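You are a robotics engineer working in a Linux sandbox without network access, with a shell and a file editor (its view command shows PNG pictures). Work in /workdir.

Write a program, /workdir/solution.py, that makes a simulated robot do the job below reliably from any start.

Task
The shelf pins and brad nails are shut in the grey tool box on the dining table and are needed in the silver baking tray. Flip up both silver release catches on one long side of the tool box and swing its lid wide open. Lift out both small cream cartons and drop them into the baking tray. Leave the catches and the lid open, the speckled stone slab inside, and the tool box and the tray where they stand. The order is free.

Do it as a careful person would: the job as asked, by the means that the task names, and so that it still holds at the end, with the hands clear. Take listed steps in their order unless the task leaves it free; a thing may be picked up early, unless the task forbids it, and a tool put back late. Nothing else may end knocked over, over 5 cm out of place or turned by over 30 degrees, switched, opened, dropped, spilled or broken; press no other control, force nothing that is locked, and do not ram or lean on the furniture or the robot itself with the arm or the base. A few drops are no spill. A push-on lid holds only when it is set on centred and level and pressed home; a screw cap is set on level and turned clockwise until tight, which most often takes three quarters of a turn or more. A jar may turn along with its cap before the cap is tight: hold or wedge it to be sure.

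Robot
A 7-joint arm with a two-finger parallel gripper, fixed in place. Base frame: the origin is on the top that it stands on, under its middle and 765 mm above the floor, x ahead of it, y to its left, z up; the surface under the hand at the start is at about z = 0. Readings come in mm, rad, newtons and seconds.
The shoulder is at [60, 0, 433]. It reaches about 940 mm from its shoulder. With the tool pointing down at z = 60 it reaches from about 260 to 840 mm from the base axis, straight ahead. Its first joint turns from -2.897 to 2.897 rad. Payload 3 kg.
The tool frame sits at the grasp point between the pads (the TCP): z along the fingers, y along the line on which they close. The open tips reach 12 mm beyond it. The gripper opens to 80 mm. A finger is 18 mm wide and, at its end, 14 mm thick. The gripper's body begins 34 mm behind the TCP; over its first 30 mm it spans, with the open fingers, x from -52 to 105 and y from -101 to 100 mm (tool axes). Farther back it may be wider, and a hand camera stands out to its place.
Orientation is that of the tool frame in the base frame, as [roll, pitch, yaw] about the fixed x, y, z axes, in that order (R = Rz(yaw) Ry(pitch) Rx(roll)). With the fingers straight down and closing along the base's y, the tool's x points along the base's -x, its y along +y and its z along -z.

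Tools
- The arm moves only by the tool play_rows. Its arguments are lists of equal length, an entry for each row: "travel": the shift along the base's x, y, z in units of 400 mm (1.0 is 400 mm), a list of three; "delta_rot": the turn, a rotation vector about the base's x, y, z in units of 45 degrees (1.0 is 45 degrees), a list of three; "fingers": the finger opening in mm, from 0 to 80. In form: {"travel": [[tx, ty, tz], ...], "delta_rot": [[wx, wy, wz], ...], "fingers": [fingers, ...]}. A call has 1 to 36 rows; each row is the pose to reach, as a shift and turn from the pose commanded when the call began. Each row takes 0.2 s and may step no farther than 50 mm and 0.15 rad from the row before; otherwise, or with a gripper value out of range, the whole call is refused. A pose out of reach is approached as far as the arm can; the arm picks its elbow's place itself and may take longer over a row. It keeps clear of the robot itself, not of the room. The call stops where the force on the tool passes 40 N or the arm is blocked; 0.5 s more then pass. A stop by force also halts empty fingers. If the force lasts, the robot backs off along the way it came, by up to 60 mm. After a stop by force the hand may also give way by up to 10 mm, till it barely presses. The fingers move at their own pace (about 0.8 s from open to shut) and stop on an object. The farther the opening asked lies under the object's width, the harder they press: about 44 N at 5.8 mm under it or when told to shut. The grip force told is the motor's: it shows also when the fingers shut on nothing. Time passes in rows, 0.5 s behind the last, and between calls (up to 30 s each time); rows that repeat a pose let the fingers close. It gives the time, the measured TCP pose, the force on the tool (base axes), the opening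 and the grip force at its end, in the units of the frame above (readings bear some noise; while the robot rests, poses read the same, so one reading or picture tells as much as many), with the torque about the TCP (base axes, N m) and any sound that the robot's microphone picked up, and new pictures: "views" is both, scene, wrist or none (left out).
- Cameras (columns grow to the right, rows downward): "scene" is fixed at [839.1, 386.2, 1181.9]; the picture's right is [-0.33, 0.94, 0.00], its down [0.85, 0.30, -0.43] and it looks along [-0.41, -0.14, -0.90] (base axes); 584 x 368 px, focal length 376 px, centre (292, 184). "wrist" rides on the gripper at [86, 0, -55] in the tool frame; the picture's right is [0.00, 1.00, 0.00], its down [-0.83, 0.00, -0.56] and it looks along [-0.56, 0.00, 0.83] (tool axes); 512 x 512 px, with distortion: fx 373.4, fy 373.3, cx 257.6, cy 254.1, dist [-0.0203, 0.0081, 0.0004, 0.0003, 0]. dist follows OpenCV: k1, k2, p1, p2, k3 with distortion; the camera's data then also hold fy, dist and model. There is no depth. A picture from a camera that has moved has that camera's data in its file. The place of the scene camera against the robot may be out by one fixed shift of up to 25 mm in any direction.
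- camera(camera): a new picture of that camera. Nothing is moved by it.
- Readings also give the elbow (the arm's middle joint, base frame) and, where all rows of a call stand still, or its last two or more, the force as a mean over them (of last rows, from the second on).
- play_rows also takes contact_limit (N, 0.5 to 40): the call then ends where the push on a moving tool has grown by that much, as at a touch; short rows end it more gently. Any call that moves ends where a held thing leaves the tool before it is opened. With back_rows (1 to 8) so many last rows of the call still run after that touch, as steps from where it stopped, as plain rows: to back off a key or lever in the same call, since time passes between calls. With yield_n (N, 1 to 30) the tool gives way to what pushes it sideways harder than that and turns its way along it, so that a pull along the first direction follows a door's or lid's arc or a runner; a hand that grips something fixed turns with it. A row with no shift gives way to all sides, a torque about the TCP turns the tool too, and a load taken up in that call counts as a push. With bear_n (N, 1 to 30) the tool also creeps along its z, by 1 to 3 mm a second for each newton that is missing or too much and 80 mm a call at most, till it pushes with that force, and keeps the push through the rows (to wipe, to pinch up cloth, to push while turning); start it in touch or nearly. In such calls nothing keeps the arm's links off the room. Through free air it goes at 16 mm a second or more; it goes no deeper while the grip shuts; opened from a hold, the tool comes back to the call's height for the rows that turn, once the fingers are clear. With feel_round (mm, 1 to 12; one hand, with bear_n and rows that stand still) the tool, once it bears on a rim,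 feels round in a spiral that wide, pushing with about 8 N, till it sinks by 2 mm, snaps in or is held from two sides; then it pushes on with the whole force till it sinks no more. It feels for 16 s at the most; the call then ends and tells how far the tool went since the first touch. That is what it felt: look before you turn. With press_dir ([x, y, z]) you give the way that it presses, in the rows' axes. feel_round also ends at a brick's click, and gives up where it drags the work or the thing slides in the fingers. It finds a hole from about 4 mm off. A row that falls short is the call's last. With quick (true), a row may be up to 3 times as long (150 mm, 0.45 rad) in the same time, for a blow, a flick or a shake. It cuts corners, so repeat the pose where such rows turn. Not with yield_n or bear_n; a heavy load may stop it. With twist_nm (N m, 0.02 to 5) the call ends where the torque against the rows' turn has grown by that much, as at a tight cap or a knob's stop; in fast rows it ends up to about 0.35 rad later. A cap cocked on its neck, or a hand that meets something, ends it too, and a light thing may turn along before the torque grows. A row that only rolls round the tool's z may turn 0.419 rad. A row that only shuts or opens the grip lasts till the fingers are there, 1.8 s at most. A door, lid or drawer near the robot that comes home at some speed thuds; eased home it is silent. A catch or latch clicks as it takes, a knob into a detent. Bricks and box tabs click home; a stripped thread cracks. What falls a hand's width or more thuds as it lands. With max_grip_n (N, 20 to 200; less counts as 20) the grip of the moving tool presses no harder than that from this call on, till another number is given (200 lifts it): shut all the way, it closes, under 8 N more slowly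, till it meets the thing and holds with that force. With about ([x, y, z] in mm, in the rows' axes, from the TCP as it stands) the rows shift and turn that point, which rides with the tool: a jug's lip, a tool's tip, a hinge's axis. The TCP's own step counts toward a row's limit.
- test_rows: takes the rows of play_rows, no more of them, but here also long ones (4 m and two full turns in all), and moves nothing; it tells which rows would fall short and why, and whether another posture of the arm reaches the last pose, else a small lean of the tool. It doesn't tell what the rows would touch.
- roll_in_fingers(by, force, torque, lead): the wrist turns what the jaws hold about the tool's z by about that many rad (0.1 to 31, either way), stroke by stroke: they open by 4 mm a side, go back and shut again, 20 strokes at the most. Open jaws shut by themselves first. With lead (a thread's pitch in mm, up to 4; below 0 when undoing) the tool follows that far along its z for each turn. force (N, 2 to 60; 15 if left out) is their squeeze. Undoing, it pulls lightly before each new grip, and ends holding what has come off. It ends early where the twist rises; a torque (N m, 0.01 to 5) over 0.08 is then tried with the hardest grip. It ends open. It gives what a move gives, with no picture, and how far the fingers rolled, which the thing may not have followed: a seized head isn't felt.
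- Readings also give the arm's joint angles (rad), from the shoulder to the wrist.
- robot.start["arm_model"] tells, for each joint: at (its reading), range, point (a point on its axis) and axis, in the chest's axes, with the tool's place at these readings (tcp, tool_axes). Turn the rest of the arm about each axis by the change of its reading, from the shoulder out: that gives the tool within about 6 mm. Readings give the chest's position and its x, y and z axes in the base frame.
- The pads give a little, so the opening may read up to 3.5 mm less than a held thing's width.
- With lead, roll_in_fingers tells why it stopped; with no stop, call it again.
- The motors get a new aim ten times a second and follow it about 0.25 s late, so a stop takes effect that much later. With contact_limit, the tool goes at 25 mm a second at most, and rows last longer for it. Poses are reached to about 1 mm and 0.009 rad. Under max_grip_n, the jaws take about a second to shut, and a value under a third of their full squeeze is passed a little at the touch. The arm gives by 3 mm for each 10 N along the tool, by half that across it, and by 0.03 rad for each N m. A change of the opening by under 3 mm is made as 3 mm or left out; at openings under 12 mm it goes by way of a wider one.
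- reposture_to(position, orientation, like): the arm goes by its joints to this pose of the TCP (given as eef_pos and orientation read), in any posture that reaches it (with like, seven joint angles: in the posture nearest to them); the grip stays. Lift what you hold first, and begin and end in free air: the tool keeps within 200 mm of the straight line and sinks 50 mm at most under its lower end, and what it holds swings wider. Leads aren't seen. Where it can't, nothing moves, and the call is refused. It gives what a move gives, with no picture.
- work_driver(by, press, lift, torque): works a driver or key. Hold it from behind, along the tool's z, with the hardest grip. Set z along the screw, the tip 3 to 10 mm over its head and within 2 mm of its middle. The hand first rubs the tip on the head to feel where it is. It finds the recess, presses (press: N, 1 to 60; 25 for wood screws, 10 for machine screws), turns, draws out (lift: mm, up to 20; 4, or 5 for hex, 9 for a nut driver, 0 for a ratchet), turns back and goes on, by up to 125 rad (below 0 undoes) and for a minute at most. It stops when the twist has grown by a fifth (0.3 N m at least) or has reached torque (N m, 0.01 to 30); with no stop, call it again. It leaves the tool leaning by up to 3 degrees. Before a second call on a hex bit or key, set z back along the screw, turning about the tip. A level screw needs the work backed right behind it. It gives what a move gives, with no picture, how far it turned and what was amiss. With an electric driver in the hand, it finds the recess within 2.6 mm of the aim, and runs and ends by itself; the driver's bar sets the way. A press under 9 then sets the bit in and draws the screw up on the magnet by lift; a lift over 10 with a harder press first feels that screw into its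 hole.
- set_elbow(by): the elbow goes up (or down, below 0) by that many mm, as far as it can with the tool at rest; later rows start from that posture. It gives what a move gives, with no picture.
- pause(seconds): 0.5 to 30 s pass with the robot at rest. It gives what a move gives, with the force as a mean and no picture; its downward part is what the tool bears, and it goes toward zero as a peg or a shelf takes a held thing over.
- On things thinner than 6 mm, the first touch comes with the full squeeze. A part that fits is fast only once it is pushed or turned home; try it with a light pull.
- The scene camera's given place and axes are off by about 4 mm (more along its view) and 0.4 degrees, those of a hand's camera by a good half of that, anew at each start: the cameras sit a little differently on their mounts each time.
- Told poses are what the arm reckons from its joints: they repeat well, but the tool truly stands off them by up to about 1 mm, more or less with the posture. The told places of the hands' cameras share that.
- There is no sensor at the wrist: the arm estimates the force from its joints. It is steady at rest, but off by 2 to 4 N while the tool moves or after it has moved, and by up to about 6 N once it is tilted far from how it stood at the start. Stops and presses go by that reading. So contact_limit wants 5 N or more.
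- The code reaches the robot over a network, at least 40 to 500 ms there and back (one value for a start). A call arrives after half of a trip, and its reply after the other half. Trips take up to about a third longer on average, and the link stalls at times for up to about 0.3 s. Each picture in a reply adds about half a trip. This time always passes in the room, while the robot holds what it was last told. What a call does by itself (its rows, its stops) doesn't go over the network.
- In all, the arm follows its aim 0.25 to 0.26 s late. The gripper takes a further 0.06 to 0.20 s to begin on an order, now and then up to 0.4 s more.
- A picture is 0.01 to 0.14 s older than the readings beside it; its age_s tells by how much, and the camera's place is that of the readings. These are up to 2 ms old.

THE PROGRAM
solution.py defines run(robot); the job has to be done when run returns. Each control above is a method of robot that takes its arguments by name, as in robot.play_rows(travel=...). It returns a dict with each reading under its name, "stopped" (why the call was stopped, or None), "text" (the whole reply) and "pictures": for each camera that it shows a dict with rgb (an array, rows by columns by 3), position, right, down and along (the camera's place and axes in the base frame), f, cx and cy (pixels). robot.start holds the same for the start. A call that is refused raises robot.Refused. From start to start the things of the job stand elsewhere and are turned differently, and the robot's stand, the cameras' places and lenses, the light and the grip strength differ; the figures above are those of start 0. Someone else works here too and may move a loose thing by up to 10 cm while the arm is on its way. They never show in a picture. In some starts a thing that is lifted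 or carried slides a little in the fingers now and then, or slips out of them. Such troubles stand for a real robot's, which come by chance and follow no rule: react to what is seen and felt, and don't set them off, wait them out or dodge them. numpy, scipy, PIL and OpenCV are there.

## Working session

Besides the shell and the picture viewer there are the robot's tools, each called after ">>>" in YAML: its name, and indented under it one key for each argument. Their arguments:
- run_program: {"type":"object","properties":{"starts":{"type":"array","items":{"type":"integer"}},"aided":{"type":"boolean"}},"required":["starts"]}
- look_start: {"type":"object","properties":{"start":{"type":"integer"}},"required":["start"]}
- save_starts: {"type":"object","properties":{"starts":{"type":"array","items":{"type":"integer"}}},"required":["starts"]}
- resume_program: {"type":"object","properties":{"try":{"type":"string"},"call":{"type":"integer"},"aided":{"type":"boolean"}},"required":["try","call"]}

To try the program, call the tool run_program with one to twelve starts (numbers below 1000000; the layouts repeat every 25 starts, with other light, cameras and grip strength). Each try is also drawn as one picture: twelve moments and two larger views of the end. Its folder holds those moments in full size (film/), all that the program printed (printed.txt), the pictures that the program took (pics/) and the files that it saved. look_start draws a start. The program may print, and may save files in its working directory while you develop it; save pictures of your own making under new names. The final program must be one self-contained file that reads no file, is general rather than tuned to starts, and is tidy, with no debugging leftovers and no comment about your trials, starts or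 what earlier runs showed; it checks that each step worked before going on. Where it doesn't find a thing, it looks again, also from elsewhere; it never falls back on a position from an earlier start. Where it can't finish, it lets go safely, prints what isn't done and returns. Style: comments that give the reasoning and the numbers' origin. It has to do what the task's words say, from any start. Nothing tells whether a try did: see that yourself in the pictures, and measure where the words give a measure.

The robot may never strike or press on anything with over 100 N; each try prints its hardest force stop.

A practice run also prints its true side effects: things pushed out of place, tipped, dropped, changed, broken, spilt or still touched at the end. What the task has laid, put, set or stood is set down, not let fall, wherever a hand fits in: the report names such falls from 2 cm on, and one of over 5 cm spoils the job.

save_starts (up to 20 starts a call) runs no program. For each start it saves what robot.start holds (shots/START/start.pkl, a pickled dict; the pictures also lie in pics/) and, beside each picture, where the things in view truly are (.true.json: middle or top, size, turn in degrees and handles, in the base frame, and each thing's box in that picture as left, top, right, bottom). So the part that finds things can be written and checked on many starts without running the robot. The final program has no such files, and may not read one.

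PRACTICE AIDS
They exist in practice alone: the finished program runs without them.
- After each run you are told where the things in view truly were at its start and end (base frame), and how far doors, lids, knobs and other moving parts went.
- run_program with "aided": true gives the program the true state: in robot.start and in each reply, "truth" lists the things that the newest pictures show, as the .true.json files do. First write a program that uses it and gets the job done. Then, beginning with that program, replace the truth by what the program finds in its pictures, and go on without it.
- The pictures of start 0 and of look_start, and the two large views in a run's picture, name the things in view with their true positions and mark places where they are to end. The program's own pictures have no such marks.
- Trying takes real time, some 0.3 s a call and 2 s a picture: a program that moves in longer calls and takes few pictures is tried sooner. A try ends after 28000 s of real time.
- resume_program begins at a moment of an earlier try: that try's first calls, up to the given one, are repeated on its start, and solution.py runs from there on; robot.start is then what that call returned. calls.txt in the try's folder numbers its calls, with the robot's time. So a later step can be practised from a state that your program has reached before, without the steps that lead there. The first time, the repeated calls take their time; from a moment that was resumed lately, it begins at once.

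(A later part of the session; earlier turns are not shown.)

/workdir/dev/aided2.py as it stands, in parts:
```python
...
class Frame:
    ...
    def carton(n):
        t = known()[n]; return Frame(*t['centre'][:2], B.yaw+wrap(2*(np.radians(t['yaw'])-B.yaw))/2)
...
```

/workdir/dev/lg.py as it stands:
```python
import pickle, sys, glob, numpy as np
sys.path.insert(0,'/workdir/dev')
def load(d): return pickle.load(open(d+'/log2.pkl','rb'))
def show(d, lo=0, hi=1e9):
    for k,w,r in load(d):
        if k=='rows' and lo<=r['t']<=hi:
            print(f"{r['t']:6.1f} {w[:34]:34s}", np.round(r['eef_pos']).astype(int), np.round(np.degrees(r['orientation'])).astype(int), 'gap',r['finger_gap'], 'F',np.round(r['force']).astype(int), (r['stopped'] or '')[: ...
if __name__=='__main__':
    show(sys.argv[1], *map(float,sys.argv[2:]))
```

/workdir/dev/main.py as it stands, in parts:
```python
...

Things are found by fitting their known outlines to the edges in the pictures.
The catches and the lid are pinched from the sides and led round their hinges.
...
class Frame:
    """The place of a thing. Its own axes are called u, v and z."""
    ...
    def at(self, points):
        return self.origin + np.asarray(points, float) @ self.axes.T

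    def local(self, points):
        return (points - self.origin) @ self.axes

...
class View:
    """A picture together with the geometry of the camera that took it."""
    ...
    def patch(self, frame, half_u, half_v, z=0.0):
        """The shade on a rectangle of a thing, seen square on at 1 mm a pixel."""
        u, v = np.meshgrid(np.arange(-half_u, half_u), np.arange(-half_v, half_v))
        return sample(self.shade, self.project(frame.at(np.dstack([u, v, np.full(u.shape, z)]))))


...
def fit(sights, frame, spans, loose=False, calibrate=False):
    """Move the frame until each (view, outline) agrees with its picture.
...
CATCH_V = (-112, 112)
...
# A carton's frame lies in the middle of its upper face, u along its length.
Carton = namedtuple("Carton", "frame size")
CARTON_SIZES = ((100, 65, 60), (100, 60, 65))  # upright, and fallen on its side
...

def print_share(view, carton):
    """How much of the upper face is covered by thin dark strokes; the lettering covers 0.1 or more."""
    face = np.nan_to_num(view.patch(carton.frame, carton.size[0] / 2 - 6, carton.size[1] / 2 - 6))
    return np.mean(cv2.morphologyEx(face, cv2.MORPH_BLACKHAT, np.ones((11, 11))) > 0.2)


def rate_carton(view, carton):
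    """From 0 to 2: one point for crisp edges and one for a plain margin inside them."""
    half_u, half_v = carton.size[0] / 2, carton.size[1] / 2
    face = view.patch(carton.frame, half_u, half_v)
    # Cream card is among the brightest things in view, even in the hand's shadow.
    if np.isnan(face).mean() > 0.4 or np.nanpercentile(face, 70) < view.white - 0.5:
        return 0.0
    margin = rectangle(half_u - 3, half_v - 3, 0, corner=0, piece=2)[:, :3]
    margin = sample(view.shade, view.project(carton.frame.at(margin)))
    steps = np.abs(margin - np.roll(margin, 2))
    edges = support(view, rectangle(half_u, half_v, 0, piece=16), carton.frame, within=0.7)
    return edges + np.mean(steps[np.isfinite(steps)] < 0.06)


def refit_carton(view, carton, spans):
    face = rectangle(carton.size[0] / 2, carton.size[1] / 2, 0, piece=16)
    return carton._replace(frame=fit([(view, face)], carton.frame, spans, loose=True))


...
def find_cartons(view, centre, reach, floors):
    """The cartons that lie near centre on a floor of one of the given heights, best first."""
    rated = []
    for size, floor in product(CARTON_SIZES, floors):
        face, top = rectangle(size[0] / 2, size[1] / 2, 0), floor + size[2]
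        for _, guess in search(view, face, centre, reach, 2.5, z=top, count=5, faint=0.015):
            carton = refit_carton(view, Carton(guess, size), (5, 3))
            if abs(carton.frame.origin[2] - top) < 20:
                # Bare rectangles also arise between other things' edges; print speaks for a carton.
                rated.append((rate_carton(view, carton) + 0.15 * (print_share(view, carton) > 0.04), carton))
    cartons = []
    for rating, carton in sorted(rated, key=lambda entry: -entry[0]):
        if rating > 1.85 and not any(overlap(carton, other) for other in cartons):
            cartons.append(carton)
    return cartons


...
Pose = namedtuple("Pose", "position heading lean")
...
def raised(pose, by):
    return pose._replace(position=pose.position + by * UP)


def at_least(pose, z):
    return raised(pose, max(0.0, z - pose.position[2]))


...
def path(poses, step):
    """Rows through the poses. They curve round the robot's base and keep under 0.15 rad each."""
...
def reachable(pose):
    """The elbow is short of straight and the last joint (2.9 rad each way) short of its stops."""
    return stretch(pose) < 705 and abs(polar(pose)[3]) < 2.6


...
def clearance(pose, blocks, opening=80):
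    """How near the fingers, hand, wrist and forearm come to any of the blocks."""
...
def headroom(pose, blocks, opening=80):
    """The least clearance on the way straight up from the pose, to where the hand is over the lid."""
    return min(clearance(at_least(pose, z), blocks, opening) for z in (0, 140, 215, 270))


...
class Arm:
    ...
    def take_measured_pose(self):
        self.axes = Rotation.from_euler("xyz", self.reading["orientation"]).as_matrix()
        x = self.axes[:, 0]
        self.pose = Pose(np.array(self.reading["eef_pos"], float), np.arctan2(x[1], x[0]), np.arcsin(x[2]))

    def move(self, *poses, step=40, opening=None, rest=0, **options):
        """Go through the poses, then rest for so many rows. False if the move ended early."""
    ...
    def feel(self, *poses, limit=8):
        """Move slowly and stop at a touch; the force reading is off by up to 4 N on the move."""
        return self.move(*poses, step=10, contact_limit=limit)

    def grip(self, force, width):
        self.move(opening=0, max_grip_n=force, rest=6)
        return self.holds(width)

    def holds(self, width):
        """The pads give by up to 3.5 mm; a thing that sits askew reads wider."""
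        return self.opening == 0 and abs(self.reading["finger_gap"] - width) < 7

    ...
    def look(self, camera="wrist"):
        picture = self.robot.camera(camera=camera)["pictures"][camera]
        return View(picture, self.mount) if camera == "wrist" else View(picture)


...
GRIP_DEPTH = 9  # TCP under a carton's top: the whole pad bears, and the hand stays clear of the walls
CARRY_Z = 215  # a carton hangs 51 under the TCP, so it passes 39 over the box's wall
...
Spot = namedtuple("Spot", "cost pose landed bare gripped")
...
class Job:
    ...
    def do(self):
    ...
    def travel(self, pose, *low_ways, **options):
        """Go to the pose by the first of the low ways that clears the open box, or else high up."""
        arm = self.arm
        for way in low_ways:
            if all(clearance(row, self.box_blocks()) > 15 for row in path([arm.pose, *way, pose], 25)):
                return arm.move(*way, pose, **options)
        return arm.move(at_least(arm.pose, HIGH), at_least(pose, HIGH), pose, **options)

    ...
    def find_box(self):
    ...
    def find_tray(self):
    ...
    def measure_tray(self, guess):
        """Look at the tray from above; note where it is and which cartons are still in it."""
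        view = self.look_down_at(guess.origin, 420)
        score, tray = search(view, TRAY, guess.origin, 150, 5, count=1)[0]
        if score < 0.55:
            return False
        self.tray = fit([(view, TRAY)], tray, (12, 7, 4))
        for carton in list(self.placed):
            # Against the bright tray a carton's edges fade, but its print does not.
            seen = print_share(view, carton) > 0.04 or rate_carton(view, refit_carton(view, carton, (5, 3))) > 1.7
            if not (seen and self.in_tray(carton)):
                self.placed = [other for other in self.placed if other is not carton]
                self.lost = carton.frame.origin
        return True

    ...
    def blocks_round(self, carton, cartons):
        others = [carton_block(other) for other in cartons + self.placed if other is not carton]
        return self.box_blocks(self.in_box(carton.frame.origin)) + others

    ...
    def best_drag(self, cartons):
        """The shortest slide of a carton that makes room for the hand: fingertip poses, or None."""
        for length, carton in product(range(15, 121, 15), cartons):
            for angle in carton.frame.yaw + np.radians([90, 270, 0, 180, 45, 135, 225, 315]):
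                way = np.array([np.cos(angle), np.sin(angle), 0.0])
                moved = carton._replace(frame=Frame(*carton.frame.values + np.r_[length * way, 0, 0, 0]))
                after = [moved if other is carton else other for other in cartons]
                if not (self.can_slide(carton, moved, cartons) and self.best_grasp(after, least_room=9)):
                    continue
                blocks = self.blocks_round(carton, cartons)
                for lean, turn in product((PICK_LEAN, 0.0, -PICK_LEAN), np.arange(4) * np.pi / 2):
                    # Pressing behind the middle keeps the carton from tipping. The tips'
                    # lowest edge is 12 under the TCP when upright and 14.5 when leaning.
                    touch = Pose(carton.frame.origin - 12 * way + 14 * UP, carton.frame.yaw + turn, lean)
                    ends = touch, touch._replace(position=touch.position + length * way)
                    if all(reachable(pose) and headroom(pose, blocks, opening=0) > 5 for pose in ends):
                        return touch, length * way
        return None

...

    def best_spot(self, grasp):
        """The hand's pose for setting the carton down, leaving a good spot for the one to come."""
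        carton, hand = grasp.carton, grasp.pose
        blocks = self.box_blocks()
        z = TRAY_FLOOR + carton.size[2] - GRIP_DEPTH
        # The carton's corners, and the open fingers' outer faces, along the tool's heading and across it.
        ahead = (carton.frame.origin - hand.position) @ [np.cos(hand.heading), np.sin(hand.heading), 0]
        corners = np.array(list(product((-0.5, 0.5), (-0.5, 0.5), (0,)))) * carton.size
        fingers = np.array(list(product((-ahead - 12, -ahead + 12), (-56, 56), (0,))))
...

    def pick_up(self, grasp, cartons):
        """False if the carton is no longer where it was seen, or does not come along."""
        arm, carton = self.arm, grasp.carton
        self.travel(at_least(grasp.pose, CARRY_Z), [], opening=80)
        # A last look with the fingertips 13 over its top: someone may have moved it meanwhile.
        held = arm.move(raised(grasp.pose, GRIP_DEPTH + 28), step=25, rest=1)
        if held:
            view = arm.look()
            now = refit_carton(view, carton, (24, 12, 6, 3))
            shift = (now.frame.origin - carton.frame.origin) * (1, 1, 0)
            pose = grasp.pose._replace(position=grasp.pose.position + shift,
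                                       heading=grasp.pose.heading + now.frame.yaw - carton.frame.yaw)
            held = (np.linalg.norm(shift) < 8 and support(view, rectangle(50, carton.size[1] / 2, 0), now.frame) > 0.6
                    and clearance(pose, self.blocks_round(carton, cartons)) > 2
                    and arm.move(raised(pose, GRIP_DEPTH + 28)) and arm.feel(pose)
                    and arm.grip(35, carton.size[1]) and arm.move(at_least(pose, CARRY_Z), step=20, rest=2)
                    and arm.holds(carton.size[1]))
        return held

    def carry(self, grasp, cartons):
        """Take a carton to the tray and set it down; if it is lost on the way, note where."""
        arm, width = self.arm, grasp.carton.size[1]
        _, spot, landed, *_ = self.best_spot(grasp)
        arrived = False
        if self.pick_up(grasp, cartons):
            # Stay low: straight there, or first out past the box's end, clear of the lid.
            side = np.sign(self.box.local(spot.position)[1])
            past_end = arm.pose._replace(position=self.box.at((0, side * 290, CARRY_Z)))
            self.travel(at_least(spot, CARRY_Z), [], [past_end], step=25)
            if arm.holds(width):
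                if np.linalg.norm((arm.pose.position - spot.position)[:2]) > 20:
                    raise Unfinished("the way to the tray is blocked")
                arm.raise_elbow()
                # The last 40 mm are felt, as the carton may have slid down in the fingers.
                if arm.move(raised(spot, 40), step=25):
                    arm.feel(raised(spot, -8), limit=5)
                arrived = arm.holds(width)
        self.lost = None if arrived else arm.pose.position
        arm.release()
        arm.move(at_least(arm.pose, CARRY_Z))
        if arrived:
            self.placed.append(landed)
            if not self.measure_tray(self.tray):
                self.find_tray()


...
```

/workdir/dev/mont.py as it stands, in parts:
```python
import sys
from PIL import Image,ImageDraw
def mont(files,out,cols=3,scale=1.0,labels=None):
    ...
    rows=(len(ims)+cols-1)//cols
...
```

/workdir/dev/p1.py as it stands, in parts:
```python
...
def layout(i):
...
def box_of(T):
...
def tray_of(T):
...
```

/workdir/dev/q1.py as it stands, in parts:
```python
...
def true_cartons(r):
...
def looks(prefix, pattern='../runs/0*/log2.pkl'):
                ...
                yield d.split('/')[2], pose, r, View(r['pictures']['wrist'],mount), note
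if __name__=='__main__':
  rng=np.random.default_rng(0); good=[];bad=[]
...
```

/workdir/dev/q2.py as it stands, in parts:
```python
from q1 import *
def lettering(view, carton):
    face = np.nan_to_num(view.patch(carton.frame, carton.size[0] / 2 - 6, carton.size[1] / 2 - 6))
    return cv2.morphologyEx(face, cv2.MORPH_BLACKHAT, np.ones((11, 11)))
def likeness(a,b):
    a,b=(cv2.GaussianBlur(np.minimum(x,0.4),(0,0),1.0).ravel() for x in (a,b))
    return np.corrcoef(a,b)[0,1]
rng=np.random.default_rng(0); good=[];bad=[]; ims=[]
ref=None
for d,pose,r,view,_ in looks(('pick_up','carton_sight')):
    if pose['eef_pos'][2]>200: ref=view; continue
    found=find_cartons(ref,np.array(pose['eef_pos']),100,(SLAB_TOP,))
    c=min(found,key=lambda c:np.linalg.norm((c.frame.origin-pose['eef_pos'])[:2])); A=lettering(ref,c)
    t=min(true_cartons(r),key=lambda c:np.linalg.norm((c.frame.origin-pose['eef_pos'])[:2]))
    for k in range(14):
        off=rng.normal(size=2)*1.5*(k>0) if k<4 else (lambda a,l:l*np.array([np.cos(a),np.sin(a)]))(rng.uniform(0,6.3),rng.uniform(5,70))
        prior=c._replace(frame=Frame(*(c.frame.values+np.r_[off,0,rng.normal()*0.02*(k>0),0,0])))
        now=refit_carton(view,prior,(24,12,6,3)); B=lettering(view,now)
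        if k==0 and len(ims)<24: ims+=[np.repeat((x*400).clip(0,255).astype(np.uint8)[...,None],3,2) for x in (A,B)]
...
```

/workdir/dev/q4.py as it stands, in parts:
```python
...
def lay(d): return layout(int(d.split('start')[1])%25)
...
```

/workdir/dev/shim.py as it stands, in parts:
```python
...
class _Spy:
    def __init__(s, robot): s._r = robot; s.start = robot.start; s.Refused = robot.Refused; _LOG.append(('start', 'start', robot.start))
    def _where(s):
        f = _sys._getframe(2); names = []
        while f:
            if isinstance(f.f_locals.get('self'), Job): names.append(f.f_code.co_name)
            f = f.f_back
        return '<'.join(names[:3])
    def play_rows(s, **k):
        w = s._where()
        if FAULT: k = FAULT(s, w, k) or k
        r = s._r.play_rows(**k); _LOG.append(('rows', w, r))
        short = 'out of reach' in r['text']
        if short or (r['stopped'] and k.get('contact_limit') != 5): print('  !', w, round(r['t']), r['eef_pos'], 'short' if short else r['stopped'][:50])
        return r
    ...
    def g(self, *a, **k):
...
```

```bash
cd /workdir && python3 - <<'E'
p='dev/main.py'; s=open(p).read()
a=s.index("def print_share(view, carton):"); b=s.index("def rate_carton(view, carton):")
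s=s[:a]+'''def lettering(view, carton):
    """The thin dark strokes on the upper face, free of the shadows that fall on it."""
    face = np.nan_to_num(view.patch(carton.frame, carton.size[0] / 2 - 6, carton.size[1] / 2 - 6))
    return np.minimum(cv2.morphologyEx(face, cv2.MORPH_BLACKHAT, np.ones((11, 11))), 0.4)


def printed(strokes):
    """The print covers 0.1 of the face or more; specks and reflections cover up to 0.05."""
    return np.mean(strokes > 0.2) > 0.07


def same_print(before, now):
    """The print lies as it did. That correlates by 0.8 or more, and by under 0.45 once it is 5 mm off."""
    return np.corrcoef([cv2.GaussianBlur(strokes, (0, 0), 1).ravel() for strokes in (before, now)])[0, 1] > 0.55


'''+s[b:]
s=s.replace('''Carton = namedtuple("Carton", "frame size")''','''Carton = namedtuple("Carton", "frame size strokes", defaults=[None])''')
s=s.replace('''    return carton._replace(frame=fit([(view, face)], carton.frame, spans, loose=True))
''','''    carton = carton._replace(frame=fit([(view, face)], carton.frame, spans, loose=True))
    return carton._replace(strokes=lettering(view, carton))
''')
s=s.replace("0.15 * (print_share(view, carton) > 0.04), carton))","0.15 * printed(carton.strokes), carton))")
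s=s.replace("seen = print_share(view, carton) > 0.04 or rate_carton","seen = printed(lettering(view, carton)) or rate_carton")
a=s.index("    def pick_up(self, grasp, cartons):"); b=s.index("    def carry(self, grasp, cartons):")
s=s[:a]+'''    def pick_up(self, grasp, cartons):
        """False if the carton is no longer where it was seen, or does not come along."""
        arm, seen = self.arm, grasp.carton
        self.travel(at_least(grasp.pose, CARRY_Z), [], opening=80)
        # A last look with the fingertips 13 over its top: someone may have moved it meanwhile.
        if not arm.move(raised(grasp.pose, GRIP_DEPTH + 28), step=25, rest=1):
            return False
        now = refit_carton(arm.look(), seen, (24, 12, 6, 3))
        shift = (now.frame.origin - seen.frame.origin) * (1, 1, 0)
        if np.linalg.norm(shift) > 8 or (printed(seen.strokes) and not same_print(seen.strokes, now.strokes)):
            return False
        pose = Pose(grasp.pose.position + shift, grasp.pose.heading + now.frame.yaw - seen.frame.yaw, grasp.pose.lean)
        return (clearance(pose, self.blocks_round(seen, cartons)) > 2
                and arm.move(raised(pose, GRIP_DEPTH + 28)) and arm.feel(pose) and arm.grip(35, seen.size[1])
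                and arm.move(at_least(pose, CARRY_Z), step=20, rest=2) and arm.holds(seen.size[1]))

'''+s[b:]
s=s.replace('''                    if all(reachable(pose) and headroom(pose, blocks, opening=0) > 5 for pose in ends):
                        return touch, length * way''','''                    if all(reachable(pose) and headroom(pose, blocks, opening=0) > 5 for pose in ends):
                        return touch, (length + 6) * way  # the arm and the pads give by 6 before it slides''')
open(p,'w').write(s)
E
cat > dev/replay.py <<'E'
"""Replay logged pictures (degraded) through the real Job with an ideal robot."""
import sys, glob, numpy as np, cv2, lg, main as M
from main import *
from p1 import layout, box_of, tray_of
from q1 import true_cartons
def degrade(pic, gain=1., blur=0., noise=0., gamma=1., rng=np.random.default_rng(0)):
    im=255*(pic['rgb']/255.)**gamma*gain
    if blur: im=cv2.GaussianBlur(im,(0,0),blur)
    im=im+rng.normal(size=im.shape)*noise*np.sqrt(0.3+np.clip(im,0,255)/128)
    return dict(pic,rgb=im.clip(0,255).round().astype(np.uint8))
class Diverged(Exception): pass
class Fake:
    Refused=KeyError
    def __init__(s,L,**deg):
        s.deg=deg; st=L[0][2]; s.start=dict(st,pictures={k:degrade(p,**deg) for k,p in st['pictures'].items()})
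        s.cams=[(w,r) for k,w,r in L if k=='camera']; s.p=np.array(st['eef_pos'],float); s.R=Rotation.from_euler('xyz',st['orientation']); s.gap=80
    def where(s):
        f=sys._getframe(2); n=[]
        while f:
            if isinstance(f.f_locals.get('self'),Job): n.append(f)
            f=f.f_back
        return n
    def reading(s): return dict(eef_pos=s.p.copy(),orientation=s.R.as_euler('xyz'),stopped=None,text='',finger_gap=s.gap)
    def play_rows(s,travel,delta_rot,fingers,**k):
        s.p+=400*np.array(travel[-1]); s.R=Rotation.from_rotvec(np.array(delta_rot[-1])*np.pi/4)*s.R
        if fingers[-1]>0: s.gap=fingers[-1]
        elif 'max_grip_n' in k:
            f=s.where()[0]; s.gap=f.f_locals['part'].width if 'part' in f.f_locals else 63.5
        return s.reading()
    def set_elbow(s,by): return s.reading()
    def camera(s,camera):
        w=s.where()[0].f_code.co_name
        if not s.cams or not s.cams[0][0].startswith(w): raise Diverged(f"wants {'<'.join(f.f_code.co_name for f in s.where()[:3])}, log has {s.cams[0][0] if s.cams else None} ({len(s.cams)} left)")
        _,r=s.cams.pop(0); s.last=r
        return dict(pictures={camera:degrade(r['pictures'][camera],**s.deg)})
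def replay(d,**deg):
    L=lg.load(d); T=layout(int(d.split('start')[1])%25); B=box_of(T); TR=tray_of(T)
    spots=[r['result'] for k,w,r in L if k=='note' and w=='best_spot']; errs={}
    class J(Job):
        def best_spot(s,g):
            sp=spots.pop(0); t=min(true_cartons(rob.last),key=lambda c:np.linalg.norm(c.frame.origin-g.carton.frame.origin))
            errs['carton']=max(errs.get('carton',0),np.linalg.norm((t.frame.origin-g.carton.frame.origin)[:2]))
            return Spot(0,Pose(*sp[1]),Carton(Frame(*sp[2][0][1]),g.carton.size),None,None)
        def open_catches(s):
            errs['box']=np.abs(s.box.at([(112,v,135) for v in CATCH_V])-B.at([(112,v,135) for v in CATCH_V])).max(); super().open_catches()
    rob=Fake(L,**deg); j=J(rob)
    try: j.do(); res='ok'
    except (Diverged,Unfinished) as e: res=str(e)
    if j.tray: errs['tray']=np.linalg.norm(j.tray.origin-TR.origin)
    return res,{k:round(float(v),1) for k,v in errs.items()}
def clean(d): return sum(k=='camera' for k,w,r in lg.load(d))==15
CASES=dict(plain={},dark=dict(gain=.28,noise=1.5),bright=dict(gain=1.6),blur=dict(blur=1.3,noise=2),grain=dict(noise=7),flat=dict(gamma=.7),hard=dict(gamma=1.4,noise=2))
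def one(a):
    cv2.setNumThreads(1); d,c=a
    if c=='dark' and '107' in d: return d,c,replay(d,gain=.7,noise=1)
    return d,c,replay(d,**CASES[c])
if __name__=='__main__':
    import multiprocessing as mp
    ds=[d for d in sorted(glob.glob(sys.argv[1])) if clean(d)]
    with mp.Pool(2) as P: R=P.map(one,[(d,c) for c in sys.argv[2:] for d in ds])
    for c in sys.argv[2:]:
        rs=[r for r in R if r[1]==c]
        print(c,sum(r[2][0]=='ok' for r in rs),'/',len(rs),{k:max(r[2][1].get(k,0) for r in rs) for k in('box','tray','carton')})
        for r in rs:
            if r[2][0]!='ok': print('   ',r[0][8:],r[2])
E
cd dev && export OMP_NUM_THREADS=1 OPENBLAS_NUM_THREADS=1 && time python3 replay.py '../runs/01[34]_*' plain dark bright
```

```text
plain 13 / 13 {'box': 2.8, 'tray': 5.9, 'carton': 2.2}
dark 13 / 13 {'box': 2.4, 'tray': 7.2, 'carton': 2.2}
bright 2 / 13 {'box': 2.8, 'tray': 7.4, 'carton': 2.1}
    013_start14 ('wants look_down_at<cartons_on_table<carton_sightings, log has carton_sightings<work_on_a_carton<move_cartons (4 left)', {'box': 1.1, 'carton': 1.9, 'tray': 7.4})
    013_start17 ('wants look_down_at<cartons_on_table<carton_sightings, log has carton_sightings<work_on_a_carton<move_cartons (4 left)', {'box': 1.3, 'carton': 1.2, 'tray': 3.2})
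    013_start2 ('wants look_down_at<cartons_on_table<carton_sightings, log has carton_sightings<work_on_a_carton<move_cartons (4 left)', {'box': 1.4, 'carton': 1.7, 'tray': 6.2})
    013_start20 ('wants look_down_at<cartons_on_table<carton_sightings, log has carton_sightings<work_on_a_carton<move_cartons (4 left)', {'box': 0.5, 'carton': 0.7, 'tray': 3.6})
    014_start101 ('wants look_down_at<cartons_on_table<carton_sightings, log has carton_sightings<work_on_a_carton<move_cartons (4 left)', {'box': 1.0, 'carton': 1.3, 'tray': 5.3})
    014_start103 ('wants look_down_at<cartons_on_table<carton_sightings, log has carton_sightings<work_on_a_carton<move_cartons (4 left)', {'box': 1.1, 'carton': 1.3, 'tray': 4.8})
    014_start104 ('wants look_down_at<cartons_on_table<carton_sightings, log has check_lid<do (1 left)', {'box': 0.6, 'carton': 1.6, 'tray': 2.7})
    014_start105 ('wants look_down_at<cartons_on_table<carton_sightings, log has carton_sightings<work_on_a_carton<move_cartons (4 left)', {'box': 1.4, 'carton': 1.6, 'tray': 2.1})
    014_start106 ('wants look_down_at<cartons_on_table<carton_sightings, log has carton_sightings<work_on_a_carton<move_cartons (4 left)', {'box': 0.9, 'carton': 1.2, 'tray': 3.1})
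    014_start111 ('wants look_down_at<cartons_on_table<carton_sightings, log has carton_sightings<work_on_a_carton<move_cartons (4 left)', {'box': 0.7, 'carton': 0.8, 'tray': 2.2})
    014_start112 ('wants look_down_at<cartons_on_table<carton_sightings, log has carton_sightings<work_on_a_carton<move_cartons (4 left)', {'box': 0.8, 'carton': 0.6, 'tray': 0.9})
real	1m31.273s
user	2m49.937s
sys	0m9.778s
```

>>> save_starts:
  starts: [200,201,202,203,204,205,206,207,208,209,210,211,212,213,214,215,216,217,218,219]

```text
shots/200: start.pkl, pics/000_scene.true.json, pics/000_wrist.true.json
shots/201: start.pkl, pics/000_scene.true.json, pics/000_wrist.true.json
shots/202: start.pkl, pics/000_scene.true.json, pics/000_wrist.true.json
shots/203: start.pkl, pics/000_scene.true.json, pics/000_wrist.true.json
shots/204: start.pkl, pics/000_scene.true.json, pics/000_wrist.true.json
shots/205: start.pkl, pics/000_scene.true.json, pics/000_wrist.true.json
shots/206: start.pkl, pics/000_scene.true.json, pics/000_wrist.true.json
shots/207: start.pkl, pics/000_scene.true.json, pics/000_wrist.true.json
shots/208: start.pkl, pics/000_scene.true.json, pics/000_wrist.true.json
shots/209: start.pkl, pics/000_scene.true.json, pics/000_wrist.true.json
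shots/210: start.pkl, pics/000_scene.true.json, pics/000_wrist.true.json
shots/211: start.pkl, pics/000_scene.true.json, pics/000_wrist.true.json
shots/212: start.pkl, pics/000_scene.true.json, pics/000_wrist.true.json
shots/213: start.pkl, pics/000_scene.true.json, pics/000_wrist.true.json
shots/214: start.pkl, pics/000_scene.true.json, pics/000_wrist.true.json
shots/215: start.pkl, pics/000_scene.true.json, pics/000_wrist.true.json
shots/216: start.pkl, pics/000_scene.true.json, pics/000_wrist.true.json
shots/217: start.pkl, pics/000_scene.true.json, pics/000_wrist.true.json
shots/218: start.pkl, pics/000_scene.true.json, pics/000_wrist.true.json
shots/219: start.pkl, pics/000_scene.true.json, pics/000_wrist.true.json
```

>>> save_starts:
  starts: [220,221,222,223,224,225,226,227,228,229,230,231,232,233,234,235,236,237,238,239]

```text
shots/220: start.pkl, pics/000_scene.true.json, pics/000_wrist.true.json
shots/221: start.pkl, pics/000_scene.true.json, pics/000_wrist.true.json
shots/222: start.pkl, pics/000_scene.true.json, pics/000_wrist.true.json
shots/223: start.pkl, pics/000_scene.true.json, pics/000_wrist.true.json
shots/224: start.pkl, pics/000_scene.true.json, pics/000_wrist.true.json
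shots/225: start.pkl, pics/000_scene.true.json, pics/000_wrist.true.json
shots/226: start.pkl, pics/000_scene.true.json, pics/000_wrist.true.json
shots/227: start.pkl, pics/000_scene.true.json, pics/000_wrist.true.json
shots/228: start.pkl, pics/000_scene.true.json, pics/000_wrist.true.json
shots/229: start.pkl, pics/000_scene.true.json, pics/000_wrist.true.json
shots/230: start.pkl, pics/000_scene.true.json, pics/000_wrist.true.json
shots/231: start.pkl, pics/000_scene.true.json, pics/000_wrist.true.json
shots/232: start.pkl, pics/000_scene.true.json, pics/000_wrist.true.json
shots/233: start.pkl, pics/000_scene.true.json, pics/000_wrist.true.json
shots/234: start.pkl, pics/000_scene.true.json, pics/000_wrist.true.json
shots/235: start.pkl, pics/000_scene.true.json, pics/000_wrist.true.json
shots/236: start.pkl, pics/000_scene.true.json, pics/000_wrist.true.json
shots/237: start.pkl, pics/000_scene.true.json, pics/000_wrist.true.json
shots/238: start.pkl, pics/000_scene.true.json, pics/000_wrist.true.json
shots/239: start.pkl, pics/000_scene.true.json, pics/000_wrist.true.json
```

>>> save_starts:
  starts: [240,241,242,243,244,245,246,247,248,249,250,251,252,253,254,255,256,257,258,259]

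```text
shots/240: start.pkl, pics/000_scene.true.json, pics/000_wrist.true.json
shots/241: start.pkl, pics/000_scene.true.json, pics/000_wrist.true.json
shots/242: start.pkl, pics/000_scene.true.json, pics/000_wrist.true.json
shots/243: start.pkl, pics/000_scene.true.json, pics/000_wrist.true.json
shots/244: start.pkl, pics/000_scene.true.json, pics/000_wrist.true.json
shots/245: start.pkl, pics/000_scene.true.json, pics/000_wrist.true.json
shots/246: start.pkl, pics/000_scene.true.json, pics/000_wrist.true.json
shots/247: start.pkl, pics/000_scene.true.json, pics/000_wrist.true.json
shots/248: start.pkl, pics/000_scene.true.json, pics/000_wrist.true.json
shots/249: start.pkl, pics/000_scene.true.json, pics/000_wrist.true.json
shots/250: start.pkl, pics/000_scene.true.json, pics/000_wrist.true.json
shots/251: start.pkl, pics/000_scene.true.json, pics/000_wrist.true.json
shots/252: start.pkl, pics/000_scene.true.json, pics/000_wrist.true.json
shots/253: start.pkl, pics/000_scene.true.json, pics/000_wrist.true.json
shots/254: start.pkl, pics/000_scene.true.json, pics/000_wrist.true.json
shots/255: start.pkl, pics/000_scene.true.json, pics/000_wrist.true.json
shots/256: start.pkl, pics/000_scene.true.json, pics/000_wrist.true.json
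shots/257: start.pkl, pics/000_scene.true.json, pics/000_wrist.true.json
shots/258: start.pkl, pics/000_scene.true.json, pics/000_wrist.true.json
shots/259: start.pkl, pics/000_scene.true.json, pics/000_wrist.true.json
```

```bash
cd /workdir/dev && export OMP_NUM_THREADS=1 OPENBLAS_NUM_THREADS=1 && cat > q6.py <<'E'
import pickle, glob, os, multiprocessing as mp
from p1 import *
class Stop(Exception): pass
def one(i):
    cv2.setNumThreads(1)
    s=pickle.load(open(f'../shots/{i}/start.pkl','rb')); T=layout(i%25); B=box_of(T); TR=tray_of(T)
    class R:
        start=s
        def camera(self,camera): return dict(pictures={camera:s['pictures'][camera]})
        def play_rows(self,**k): raise Stop
    j=Job(R()); got=[]
    def mb(g): got.append(g); return np.linalg.norm(g.origin-B.origin)<60
    j.measure_box=mb
    try: j.find_box(); rb=f'{np.linalg.norm(got[-1].origin-B.origin):3.0f} n{len(got)}'
    except Stop: rb=f'none n{len(got)}'
    j.box=B; got=[]
    def mt(g): got.append(g); return np.linalg.norm(g.origin-TR.origin)<100
    j.measure_tray=mt
    try: j.find_tray(); rt=f'{np.linalg.norm(got[-1].origin-TR.origin):3.0f} n{len(got)}'
    except Stop: rt=f'none n{len(got)}'
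    g={k:p['rgb'].mean(axis=2) for k,p in s['pictures'].items()}
    own=layout(i); moved=np.abs(box_of(own).values-B.values).max() if 'tool box lid' in own else None
    return i,rb,rt,{k:(int(np.percentile(v,97)),round(float((v>250).mean()),2)) for k,v in g.items()},moved
if __name__=='__main__':
    ids=sorted(int(os.path.basename(d)) for d in glob.glob('../shots/*'))
    with mp.Pool(2) as P: R=P.map(one,ids)
    for cam in('scene','wrist'): print(cam,sorted(r[3][cam][0] for r in R), 'max clipped',max(r[3][cam][1] for r in R))
    for r in R:
        if not(r[1].endswith(' n1') and r[2].endswith(' n1')) or 'none' in r[1]+r[2] or (r[4] or 0)>1: print(r)
    print('max errs',max(float(r[1].split()[0]) for r in R if 'none' not in r[1]),max(float(r[2].split()[0]) for r in R if 'none' not in r[2]))
E
time python3 q6.py
```

```text
scene [178, 179, 191, 192, 192, 192, 193, 195, 195, 197, 198, 198, 198, 200, 200, 203, 205, 205, 206, 206, 207, 207, 209, 209, 209, 210, 212, 213, 214, 214, 215, 215, 216, 216, 216, 216, 217, 218, 218, 219, 219, 219, 220, 221, 221, 221, 221, 222, 222, 223, 223, 223, 224, 224, 224, 225, 225, 226, 226, 226, 228, 228, 230, 230, 231, 233, 233, 234, 234, 236, 237, 240, 241, 241, 242, 242, 245, 246, 247, 252, 253, 253, 255, 255, 255] max clipped 0.12
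wrist [116, 119, 123, 128, 129, 129, 130, 135, 135, 136, 138, 138, 140, 141, 141, 143, 143, 147, 147, 148, 151, 153, 157, 159, 159, 160, 162, 162, 166, 166, 168, 169, 170, 175, 176, 182, 183, 184, 184, 189, 189, 191, 194, 198, 199, 201, 203, 203, 204, 209, 212, 216, 217, 221, 222, 223, 225, 229, 229, 229, 232, 234, 235, 236, 236, 236, 237, 237, 241, 244, 245, 245, 250, 251, 251, 252, 253, 253, 253, 254, 254, 254, 254, 255, 255] max clipped 0.12
(209, '  4 n1', 'none n0', {'scene': (246, 0.02), 'wrist': (162, 0.0)}, np.float64(0.0))
(230, '  7 n1', 'none n0', {'scene': (226, 0.01), 'wrist': (151, 0.0)}, np.float64(0.0))
max errs 28.0 32.0
real	2m1.473s
user	3m28.928s
sys	0m21.283s
```

```bash
cd /workdir/dev && export OMP_NUM_THREADS=1 OPENBLAS_NUM_THREADS=1 && cat > q7.py <<'E'
from q4 import *
from replay import degrade, CASES
data=list(looks('look_down_at<measure_tray'))
print([ (k,np.percentile(p['rgb'].mean(axis=2),97)) for k,p in lg.load('../runs/014_start107')[0][2]['pictures'].items()])
for name,deg in dict(CASES,b13=dict(gain=1.3)).items():
    t=[];f=[]
    for d,pose,r,view,note in data:
        if name=='dark' and '107' in d: continue
        T=tray_of(lay(d)); v=View(degrade(r['pictures']['wrist'],**deg),view.mount)
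        cs=[c for c in true_cartons(r) if c.frame.origin[2]<70]
        m=lambda s:[np.mean(s>x) for x in(.06,.1,.15,.2)]
        for c in cs: t.append(m(lettering(v,c)))
        if not cs:
            for u,w in product((-100,0,100),(-45,0,45)): f.append(m(lettering(v,Carton(Frame(*T.at((u,w,64)),T.yaw+u),CARTON_SIZES[0]))))
    print(f'{name:7s}','true min',np.min(t,0),'5%',np.percentile(t,5,axis=0),'false 95%',np.percentile(f,95,axis=0),'max',np.max(f,0))
E
python3 q7.py
```

```text
[('scene', np.float64(223.66666666666666)), ('wrist', np.float64(88.33333333333333))]
plain   true min [0.31 0.24 0.16 0.1 ] 5% [0.33 0.26 0.2  0.14] false 95% [0. 0. 0. 0.] max [0. 0. 0. 0.]
dark    true min [0.31 0.24 0.16 0.1 ] 5% [0.33 0.26 0.2  0.13] false 95% [0. 0. 0. 0.] max [0. 0. 0. 0.]
bright  true min [0. 0. 0. 0.] 5% [0.03 0.   0.   0.  ] false 95% [0. 0. 0. 0.] max [0. 0. 0. 0.]
blur    true min [0.26 0.14 0.02 0.  ] 5% [0.3  0.19 0.05 0.01] false 95% [0. 0. 0. 0.] max [0. 0. 0. 0.]
grain   true min [0.3  0.23 0.15 0.09] 5% [0.33 0.26 0.19 0.13] false 95% [0.01 0.   0.   0.  ] max [0.06 0.   0.   0.  ]
flat    true min [0.27 0.18 0.09 0.03] 5% [0.29 0.21 0.13 0.06] false 95% [0. 0. 0. 0.] max [0. 0. 0. 0.]
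hard    true min [0.34 0.29 0.22 0.17] 5% [0.36 0.3  0.25 0.2 ] false 95% [0. 0. 0. 0.] max [0.01 0.   0.   0.  ]
b13     true min [0.08 0.04 0.01 0.  ] 5% [0.19 0.11 0.05 0.01] false 95% [0. 0. 0. 0.] max [0. 0. 0. 0.]
```

```bash
cd /workdir && python3 - <<'E'
p='dev/main.py'; s=open(p).read()
s=s.replace('''    """The print covers 0.1 of the face or more; specks and reflections cover up to 0.05."""
    return np.mean(strokes > 0.2) > 0.07''','''    """Print covers a quarter of the face; grain and reflections are fainter than 0.08."""
    return np.mean(strokes > 0.08) > 0.06''')
s=s.replace('''                # The last 40 mm are felt, as the carton may have slid down in the fingers.
                if arm.move(raised(spot, 40), step=25):''','''                # The last 75 mm are felt: the carton may hang lower, or another may lie under it.
                if arm.move(raised(spot, 75), step=25):''')
open(p,'w').write(s)
E
cd dev && export OMP_NUM_THREADS=1 OPENBLAS_NUM_THREADS=1 && time python3 replay.py '../runs/01[34]_*' blur grain flat hard
```

```text
blur 12 / 13 {'box': 3.3, 'tray': 5.5, 'carton': 3.2}
    014_start111 ('wants surveys<guesses<find_box, log has measure_box<g<find_box (14 left)', {})
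grain 13 / 13 {'box': 2.9, 'tray': 5.9, 'carton': 2.1}
flat 13 / 13 {'box': 2.3, 'tray': 6.5, 'carton': 2.1}
hard 13 / 13 {'box': 2.9, 'tray': 7.3, 'carton': 2.1}
real	2m21.340s
user	4m8.735s
sys	0m15.504s
```

```bash
cd /workdir && python3 - <<'E'
p='dev/main.py'; s=open(p).read()
s=s.replace("arm.move(at_least(pose, CARRY_Z), step=20, rest=2) and arm.holds","arm.move(at_least(pose, CARRY_Z), step=20) and arm.holds")
open(p,'w').write(s)
p='dev/shim.py'; s=open(p).read()
s=s.replace('''        if FAULT: k = FAULT(s, w, k) or k
        r = s._r.play_rows(**k); _LOG''','''        r = (FAULT and FAULT(s, w, k)) or s._r.play_rows(**k); _LOG''')
s=s.replace("    def _where(s):","    def job(s):\n        f = _sys._getframe(1)\n        while not isinstance(f.f_locals.get('self'), Job): f = f.f_back\n        return f.f_locals['self']\n    def _where(s):")
s=s.replace("'<'.join(names[:3])","'<'.join([n for n in names if n != 'g'][:3])")
open(p,'w').write(s)
E
cat > dev/f_drop.py <<'E'

_DONE = []
def FAULT(spy, where, k):
    """Drop the n-th carton once it has come to v = V in the box's frame."""
    if not where.startswith('travel<carry') or _DONE: return None
    job = spy.job(); key = round(job.tray.origin[0] / 10), round(job.tray.origin[1] / 10)
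    n, V = min(PLAN.items(), key=lambda e: np.hypot(*(np.array(e[0]) - job.tray.origin[:2])))[1]
    if len(job.placed) != n: return None
    vs = [job.box.local(job.arm.pose.position + 400 * np.array(t))[1] for t in k['travel']]
    hit = [i for i, v in enumerate(vs) if v >= V]
    if not hit: return None
    i = hit[0]; _DONE.append(1)
    idx = list(range(i + 1)) + [i] * 3
    r = spy._r.play_rows(travel=[k['travel'][j] for j in idx], delta_rot=[k['delta_rot'][j] for j in idx], fingers=[0] * i + [80] * 4)
    r2 = spy._r.play_rows(travel=[[0, 0, 0]] * 2, delta_rot=[[0, 0, 0]] * 2, fingers=[0] * 2)
    print('  dropped at v', round(vs[i]))
    return dict(r2, stopped='INJECTED the held thing left the tool')
E
cat dev/main.py dev/shim.py dev/f_drop.py > solution.py; echo "PLAN={(526,611):(0,140),(316,657):(1,190),(357,641):(0,260),(296,539):(1,310),(445,648):(0,360),(650,251):(1,430)}" >> solution.py; python3 -m py_compile solution.py
```

```text
(no output)
```

>>> run_program:
  starts: [125,126,129,133,130,137]
  aided: true

```text
start 125: the program ran to its end; ended at 182 s after 85 calls; force stops 0; side effects: none; picture: runs/018_start125/film.png
truly, at the start (base frame, mm): tool box left catch middle [703.0, -47.0, 115.0], turned to 0.0 degrees (shut 0.0, open 100.0); tool box right catch middle [703.0, 177.0, 115.0], turned to 0.0 degrees (shut 0.0, open 100.0); tool box lid middle [592.0, 65.0, 170.0], turned to -0.0 degrees (shut 0.0, open 105.0); baking tray middle [526.0, 611.0, 9.0], turned -4.0 degrees
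truly, at the end (base frame, mm): tool box left catch middle [716.0, -47.0, 78.0], turned to 100.0 degrees (shut 0.0, open 100.0); tool box right catch middle [715.0, 177.0, 78.0], turned to 100.0 degrees (shut 0.0, open 100.0); tool box lid middle [417.0, 64.0, 213.0], turned to 105.0 degrees (shut 0.0, open 105.0); shelf pin box middle [628.0, 208.0, 37.0], turned -2.0 degrees; baking tray middle [526.0, 611.0, 9.0], turned -4.0 degrees; brad nail box middle [584.0, 571.0, 34.0], turned 176.0 degrees
truly, parts that move: tool box left catch turns from 0 (shut) to 100 (open) degrees: 0 at the start, 0 to 100 on the way, 100 at the end; tool box right catch turns from 0 (shut) to 100 (open) degrees: 0 at the start, 0 to 100 on the way, 100 at the end; tool box lid turns from 0 (shut) to 105 (open) degrees: -0 at the start, -0 to 105 on the way, 105 at the end
  dropped at v 150
  ! travel<carry<work_on_a_carton 114 [614.4, 214.1, 215.4] INJECTED the held thing left the tool
  * cartons_on_table 171 0
  * cartons_on_table 176 0
  ! travel<look_down_at<cartons_on_table 178 [472.3, 599.1, 399.4] short
  * cartons_on_table 178 0
Stopped: no further carton was found where the hand can take it. Still to do: put 1 of the cartons into the tray.

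start 126: the program ran to its end; ended at 178 s after 89 calls; force stops 0; side effects: none; picture: runs/018_start126/film.png
truly, at the start (base frame, mm): tool box left catch middle [603.0, 86.0, 115.0], turned to 0.0 degrees (shut 0.0, open 100.0); tool box right catch middle [603.0, 310.0, 115.0], turned to 0.0 degrees (shut 0.0, open 100.0); tool box lid middle [492.0, 198.0, 170.0], turned to -0.0 degrees (shut 0.0, open 105.0); baking tray middle [316.0, 657.0, 9.0], turned 164.0 degrees
truly, at the end (base frame, mm): tool box left catch middle [615.0, 87.0, 78.0], turned to 100.0 degrees (shut 0.0, open 100.0); tool box right catch middle [615.0, 311.0, 78.0], turned to 100.0 degrees (shut 0.0, open 100.0); tool box lid middle [317.0, 199.0, 213.0], turned to 105.0 degrees (shut 0.0, open 105.0); shelf pin box middle [212.0, 652.0, 34.0], turned 45.0 degrees; baking tray middle [316.0, 657.0, 9.0], turned 164.0 degrees; brad nail box middle [449.0, 361.0, 54.0], turned 177.0 degrees; lid middle [250.0, 936.0, 271.0], turned -79.0 degrees
truly, parts that move: tool box left catch turns from 0 (shut) to 100 (open) degrees: 0 at the start, 0 to 100 on the way, 100 at the end; tool box right catch turns from 0 (shut) to 100 (open) degrees: 0 at the start, 0 to 100 on the way, 100 at the end; tool box lid turns from 0 (shut) to 105 (open) degrees: -0 at the start, -0 to 105 on the way, 105 at the end
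  * pick_up 131 False
  dropped at v 190
  ! travel<carry<work_on_a_carton 153 [476.7, 389.4, 215.2] INJECTED the held thing left the tool
  * cartons_on_table 167 0
  * cartons_on_table 171 0
  * cartons_on_table 175 0
Stopped: no further carton was found where the hand can take it. Still to do: put 1 of the cartons into the tray.

start 129: the program ran to its end; ended at 223 s after 96 calls; force stops 0; side effects: none; picture: runs/018_start129/film.png
truly, at the start (base frame, mm): tool box left catch middle [653.0, -11.0, 115.0], turned to 0.0 degrees (shut 0.0, open 100.0); tool box right catch middle [653.0, 213.0, 115.0], turned to 0.0 degrees (shut 0.0, open 100.0); tool box lid middle [542.0, 101.0, 170.0], turned to -0.0 degrees (shut 0.0, open 105.0); baking tray middle [357.0, 641.0, 9.0], turned -177.0 degrees
truly, at the end (base frame, mm): tool box left catch middle [665.0, -13.0, 78.0], turned to 100.0 degrees (shut 0.0, open 100.0); tool box right catch middle [666.0, 211.0, 78.0], turned to 100.0 degrees (shut 0.0, open 100.0); tool box lid middle [367.0, 101.0, 213.0], turned to 105.0 degrees (shut 0.0, open 105.0); shelf pin box middle [399.0, 626.0, 34.0], turned -12.0 degrees; baking tray middle [357.0, 641.0, 9.0], turned -177.0 degrees; brad nail box middle [256.0, 663.0, 34.0], turned 3.0 degrees; tool box middle [540.0, 100.0, 62.0], turned 90.0 degrees
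truly, parts that move: tool box left catch turns from 0 (shut) to 100 (open) degrees: 0 at the start, 0 to 100 on the way, 100 at the end; tool box right catch turns from 0 (shut) to 100 (open) degrees: 0 at the start, 0 to 100 on the way, 100 at the end; tool box lid turns from 0 (shut) to 105 (open) degrees: -0 at the start, -0 to 105 on the way, 105 at the end
  dropped at v 279
  ! travel<carry<work_on_a_carton 119 [500.4, 378.5, 215.0] INJECTED the held thing left the tool
  * cartons_on_table 125 1
  * drag 140 
  * cartons_on_table 142 1
Done: the catches and the lid are open, and both cartons are in the tray.

start 133: the program ran to its end; ended at 170 s after 84 calls; force stops 0; side effects: none; picture: runs/018_start133/film.png
truly, at the start (base frame, mm): tool box left catch middle [603.0, -24.0, 115.0], turned to 0.0 degrees (shut 0.0, open 100.0); tool box right catch middle [603.0, 200.0, 115.0], turned to 0.0 degrees (shut 0.0, open 100.0); tool box lid middle [492.0, 88.0, 170.0], turned to -0.0 degrees (shut 0.0, open 105.0); baking tray middle [296.0, 539.0, 9.0], turned 1.0 degrees
truly, at the end (base frame, mm): tool box left catch middle [616.0, -23.0, 78.0], turned to 100.0 degrees (shut 0.0, open 100.0); tool box right catch middle [615.0, 201.0, 78.0], turned to 100.0 degrees (shut 0.0, open 100.0); tool box lid middle [317.0, 88.0, 213.0], turned to 105.0 degrees (shut 0.0, open 105.0); shelf pin box middle [215.0, 563.0, 34.0], turned 1.0 degrees; baking tray middle [296.0, 539.0, 9.0], turned 1.0 degrees; brad nail box middle [480.0, 380.0, 40.0], turned 4.0 degrees
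truly, parts that move: tool box left catch turns from 0 (shut) to 100 (open) degrees: 0 at the start, 0 to 100 on the way, 100 at the end; tool box right catch turns from 0 (shut) to 100 (open) degrees: 0 at the start, 0 to 100 on the way, 100 at the end; tool box lid turns from 0 (shut) to 105 (open) degrees: -0 at the start, -0 to 105 on the way, 105 at the end
  dropped at v 311
  ! travel<carry<work_on_a_carton 142 [474.9, 399.2, 215.1] INJECTED the held thing left the tool
  * cartons_on_table 147 1
  * cartons_on_table 159 1
  * cartons_on_table 164 0
  * cartons_on_table 167 0
Stopped: no further carton was found where the hand can take it. Still to do: put 1 of the cartons into the tray.

start 130: the program ran to its end; ended at 211 s after 96 calls; force stops 0; side effects: none; picture: runs/018_start130/film.png
truly, at the start (base frame, mm): tool box left catch middle [549.0, 38.0, 115.0], turned to 0.0 degrees (shut 0.0, open 100.0); tool box right catch middle [549.0, 262.0, 115.0], turned to 0.0 degrees (shut 0.0, open 100.0); tool box lid middle [438.0, 150.0, 170.0], turned to -0.0 degrees (shut 0.0, open 105.0); baking tray middle [445.0, 648.0, 9.0], turned -3.0 degrees
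truly, at the end (base frame, mm): tool box left catch middle [562.0, 38.0, 78.0], turned to 100.0 degrees (shut 0.0, open 100.0); tool box right catch middle [562.0, 262.0, 78.0], turned to 100.0 degrees (shut 0.0, open 100.0); tool box lid middle [263.0, 150.0, 213.0], turned to 105.0 degrees (shut 0.0, open 105.0); shelf pin box middle [488.0, 608.0, 34.0], turned -33.0 degrees; baking tray middle [445.0, 648.0, 9.0], turned -3.0 degrees; brad nail box middle [342.0, 605.0, 34.0], turned 87.0 degrees; tool box middle [437.0, 150.0, 62.0], turned 90.0 degrees
truly, parts that move: tool box left catch turns from 0 (shut) to 100 (open) degrees: 0 at the start, 0 to 100 on the way, 100 at the end; tool box right catch turns from 0 (shut) to 100 (open) degrees: 0 at the start, 0 to 100 on the way, 100 at the end; tool box lid turns from 0 (shut) to 105 (open) degrees: -0 at the start, -0 to 105 on the way, 105 at the end
  dropped at v 373
  ! travel<carry<work_on_a_carton 112 [389.8, 523.9, 214.7] INJECTED the held thing left the tool
  * cartons_on_table 118 0
  * cartons_on_table 175 1
Done: the catches and the lid are open, and both cartons are in the tray.

start 137: the program ran to its end; ended at 170 s after 85 calls; force stops 0; side effects: none; picture: runs/018_start137/film.png
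truly, at the start (base frame, mm): tool box left catch middle [381.0, -327.0, 115.0], turned to 0.0 degrees (shut 0.0, open 100.0); tool box right catch middle [540.0, -169.0, 115.0], turned to 0.0 degrees (shut 0.0, open 100.0); tool box lid middle [382.0, -170.0, 170.0], turned to -0.0 degrees (shut 0.0, open 105.0); baking tray middle [650.0, 251.0, 9.0], turned 109.0 degrees
truly, at the end (base frame, mm): tool box left catch middle [391.0, -336.0, 78.0], turned to 100.0 degrees (shut 0.0, open 100.0); tool box right catch middle [549.0, -178.0, 78.0], turned to 100.0 degrees (shut 0.0, open 100.0); tool box lid middle [258.0, -46.0, 213.0], turned to 105.0 degrees (shut 0.0, open 105.0); shelf pin box middle [652.0, 186.0, 34.0], turned -26.0 degrees; baking tray middle [650.0, 251.0, 9.0], turned 109.0 degrees; brad nail box middle [635.0, 175.0, 94.0], turned -42.0 degrees; lid middle [839.0, 485.0, 271.0], turned -124.0 degrees
truly, parts that move: tool box left catch turns from 0 (shut) to 100 (open) degrees: 0 at the start, 0 to 100 on the way, 100 at the end; tool box right catch turns from 0 (shut) to 100 (open) degrees: 0 at the start, 0 to 100 on the way, 100 at the end; tool box lid turns from 0 (shut) to 105 (open) degrees: -0 at the start, -0 to 105 on the way, 105 at the end
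  dropped at v 430
  ! travel<carry<work_on_a_carton 143 [635.5, 183.9, 215.0] INJECTED the held thing left the tool
  * cartons_on_table 148 0
  * cartons_on_table 160 0
  * cartons_on_table 164 0
  * cartons_on_table 167 0
Stopped: no further carton was found where the hand can take it. Still to do: put 1 of the cartons into the tray.
```

```bash
cd /workdir/dev && cat > after.py <<'E'
import lg, sys, numpy as np
from mont import mont
ims=[];labs=[]
for a in sys.argv[2:]:
    d,picks=a.split(':'); L=lg.load('../runs/'+d); on=False; n=0; t=0
    for k,w,r in L:
        if k=='rows': t=r['t']; on|='INJECTED' in (r['stopped'] or '')
        if on and k=='camera' and 'wrist' in r['pictures']:
            if str(n) in picks.split(','): ims.append((255*(r['pictures']['wrist']['rgb']/255.)**0.7).astype(np.uint8)); labs.append(f'{d[4:]} {t:.0f} {w[:14]}')
            n+=1
mont(ims,'../v/a.png',int(sys.argv[1]),0.75,labs)
E
python3 after.py 4 018_start125:0,3,5 018_start126:0,2 018_start133:0,1 018_start130:0,3 018_start137:0,5,6
```

```text
(no output)
```

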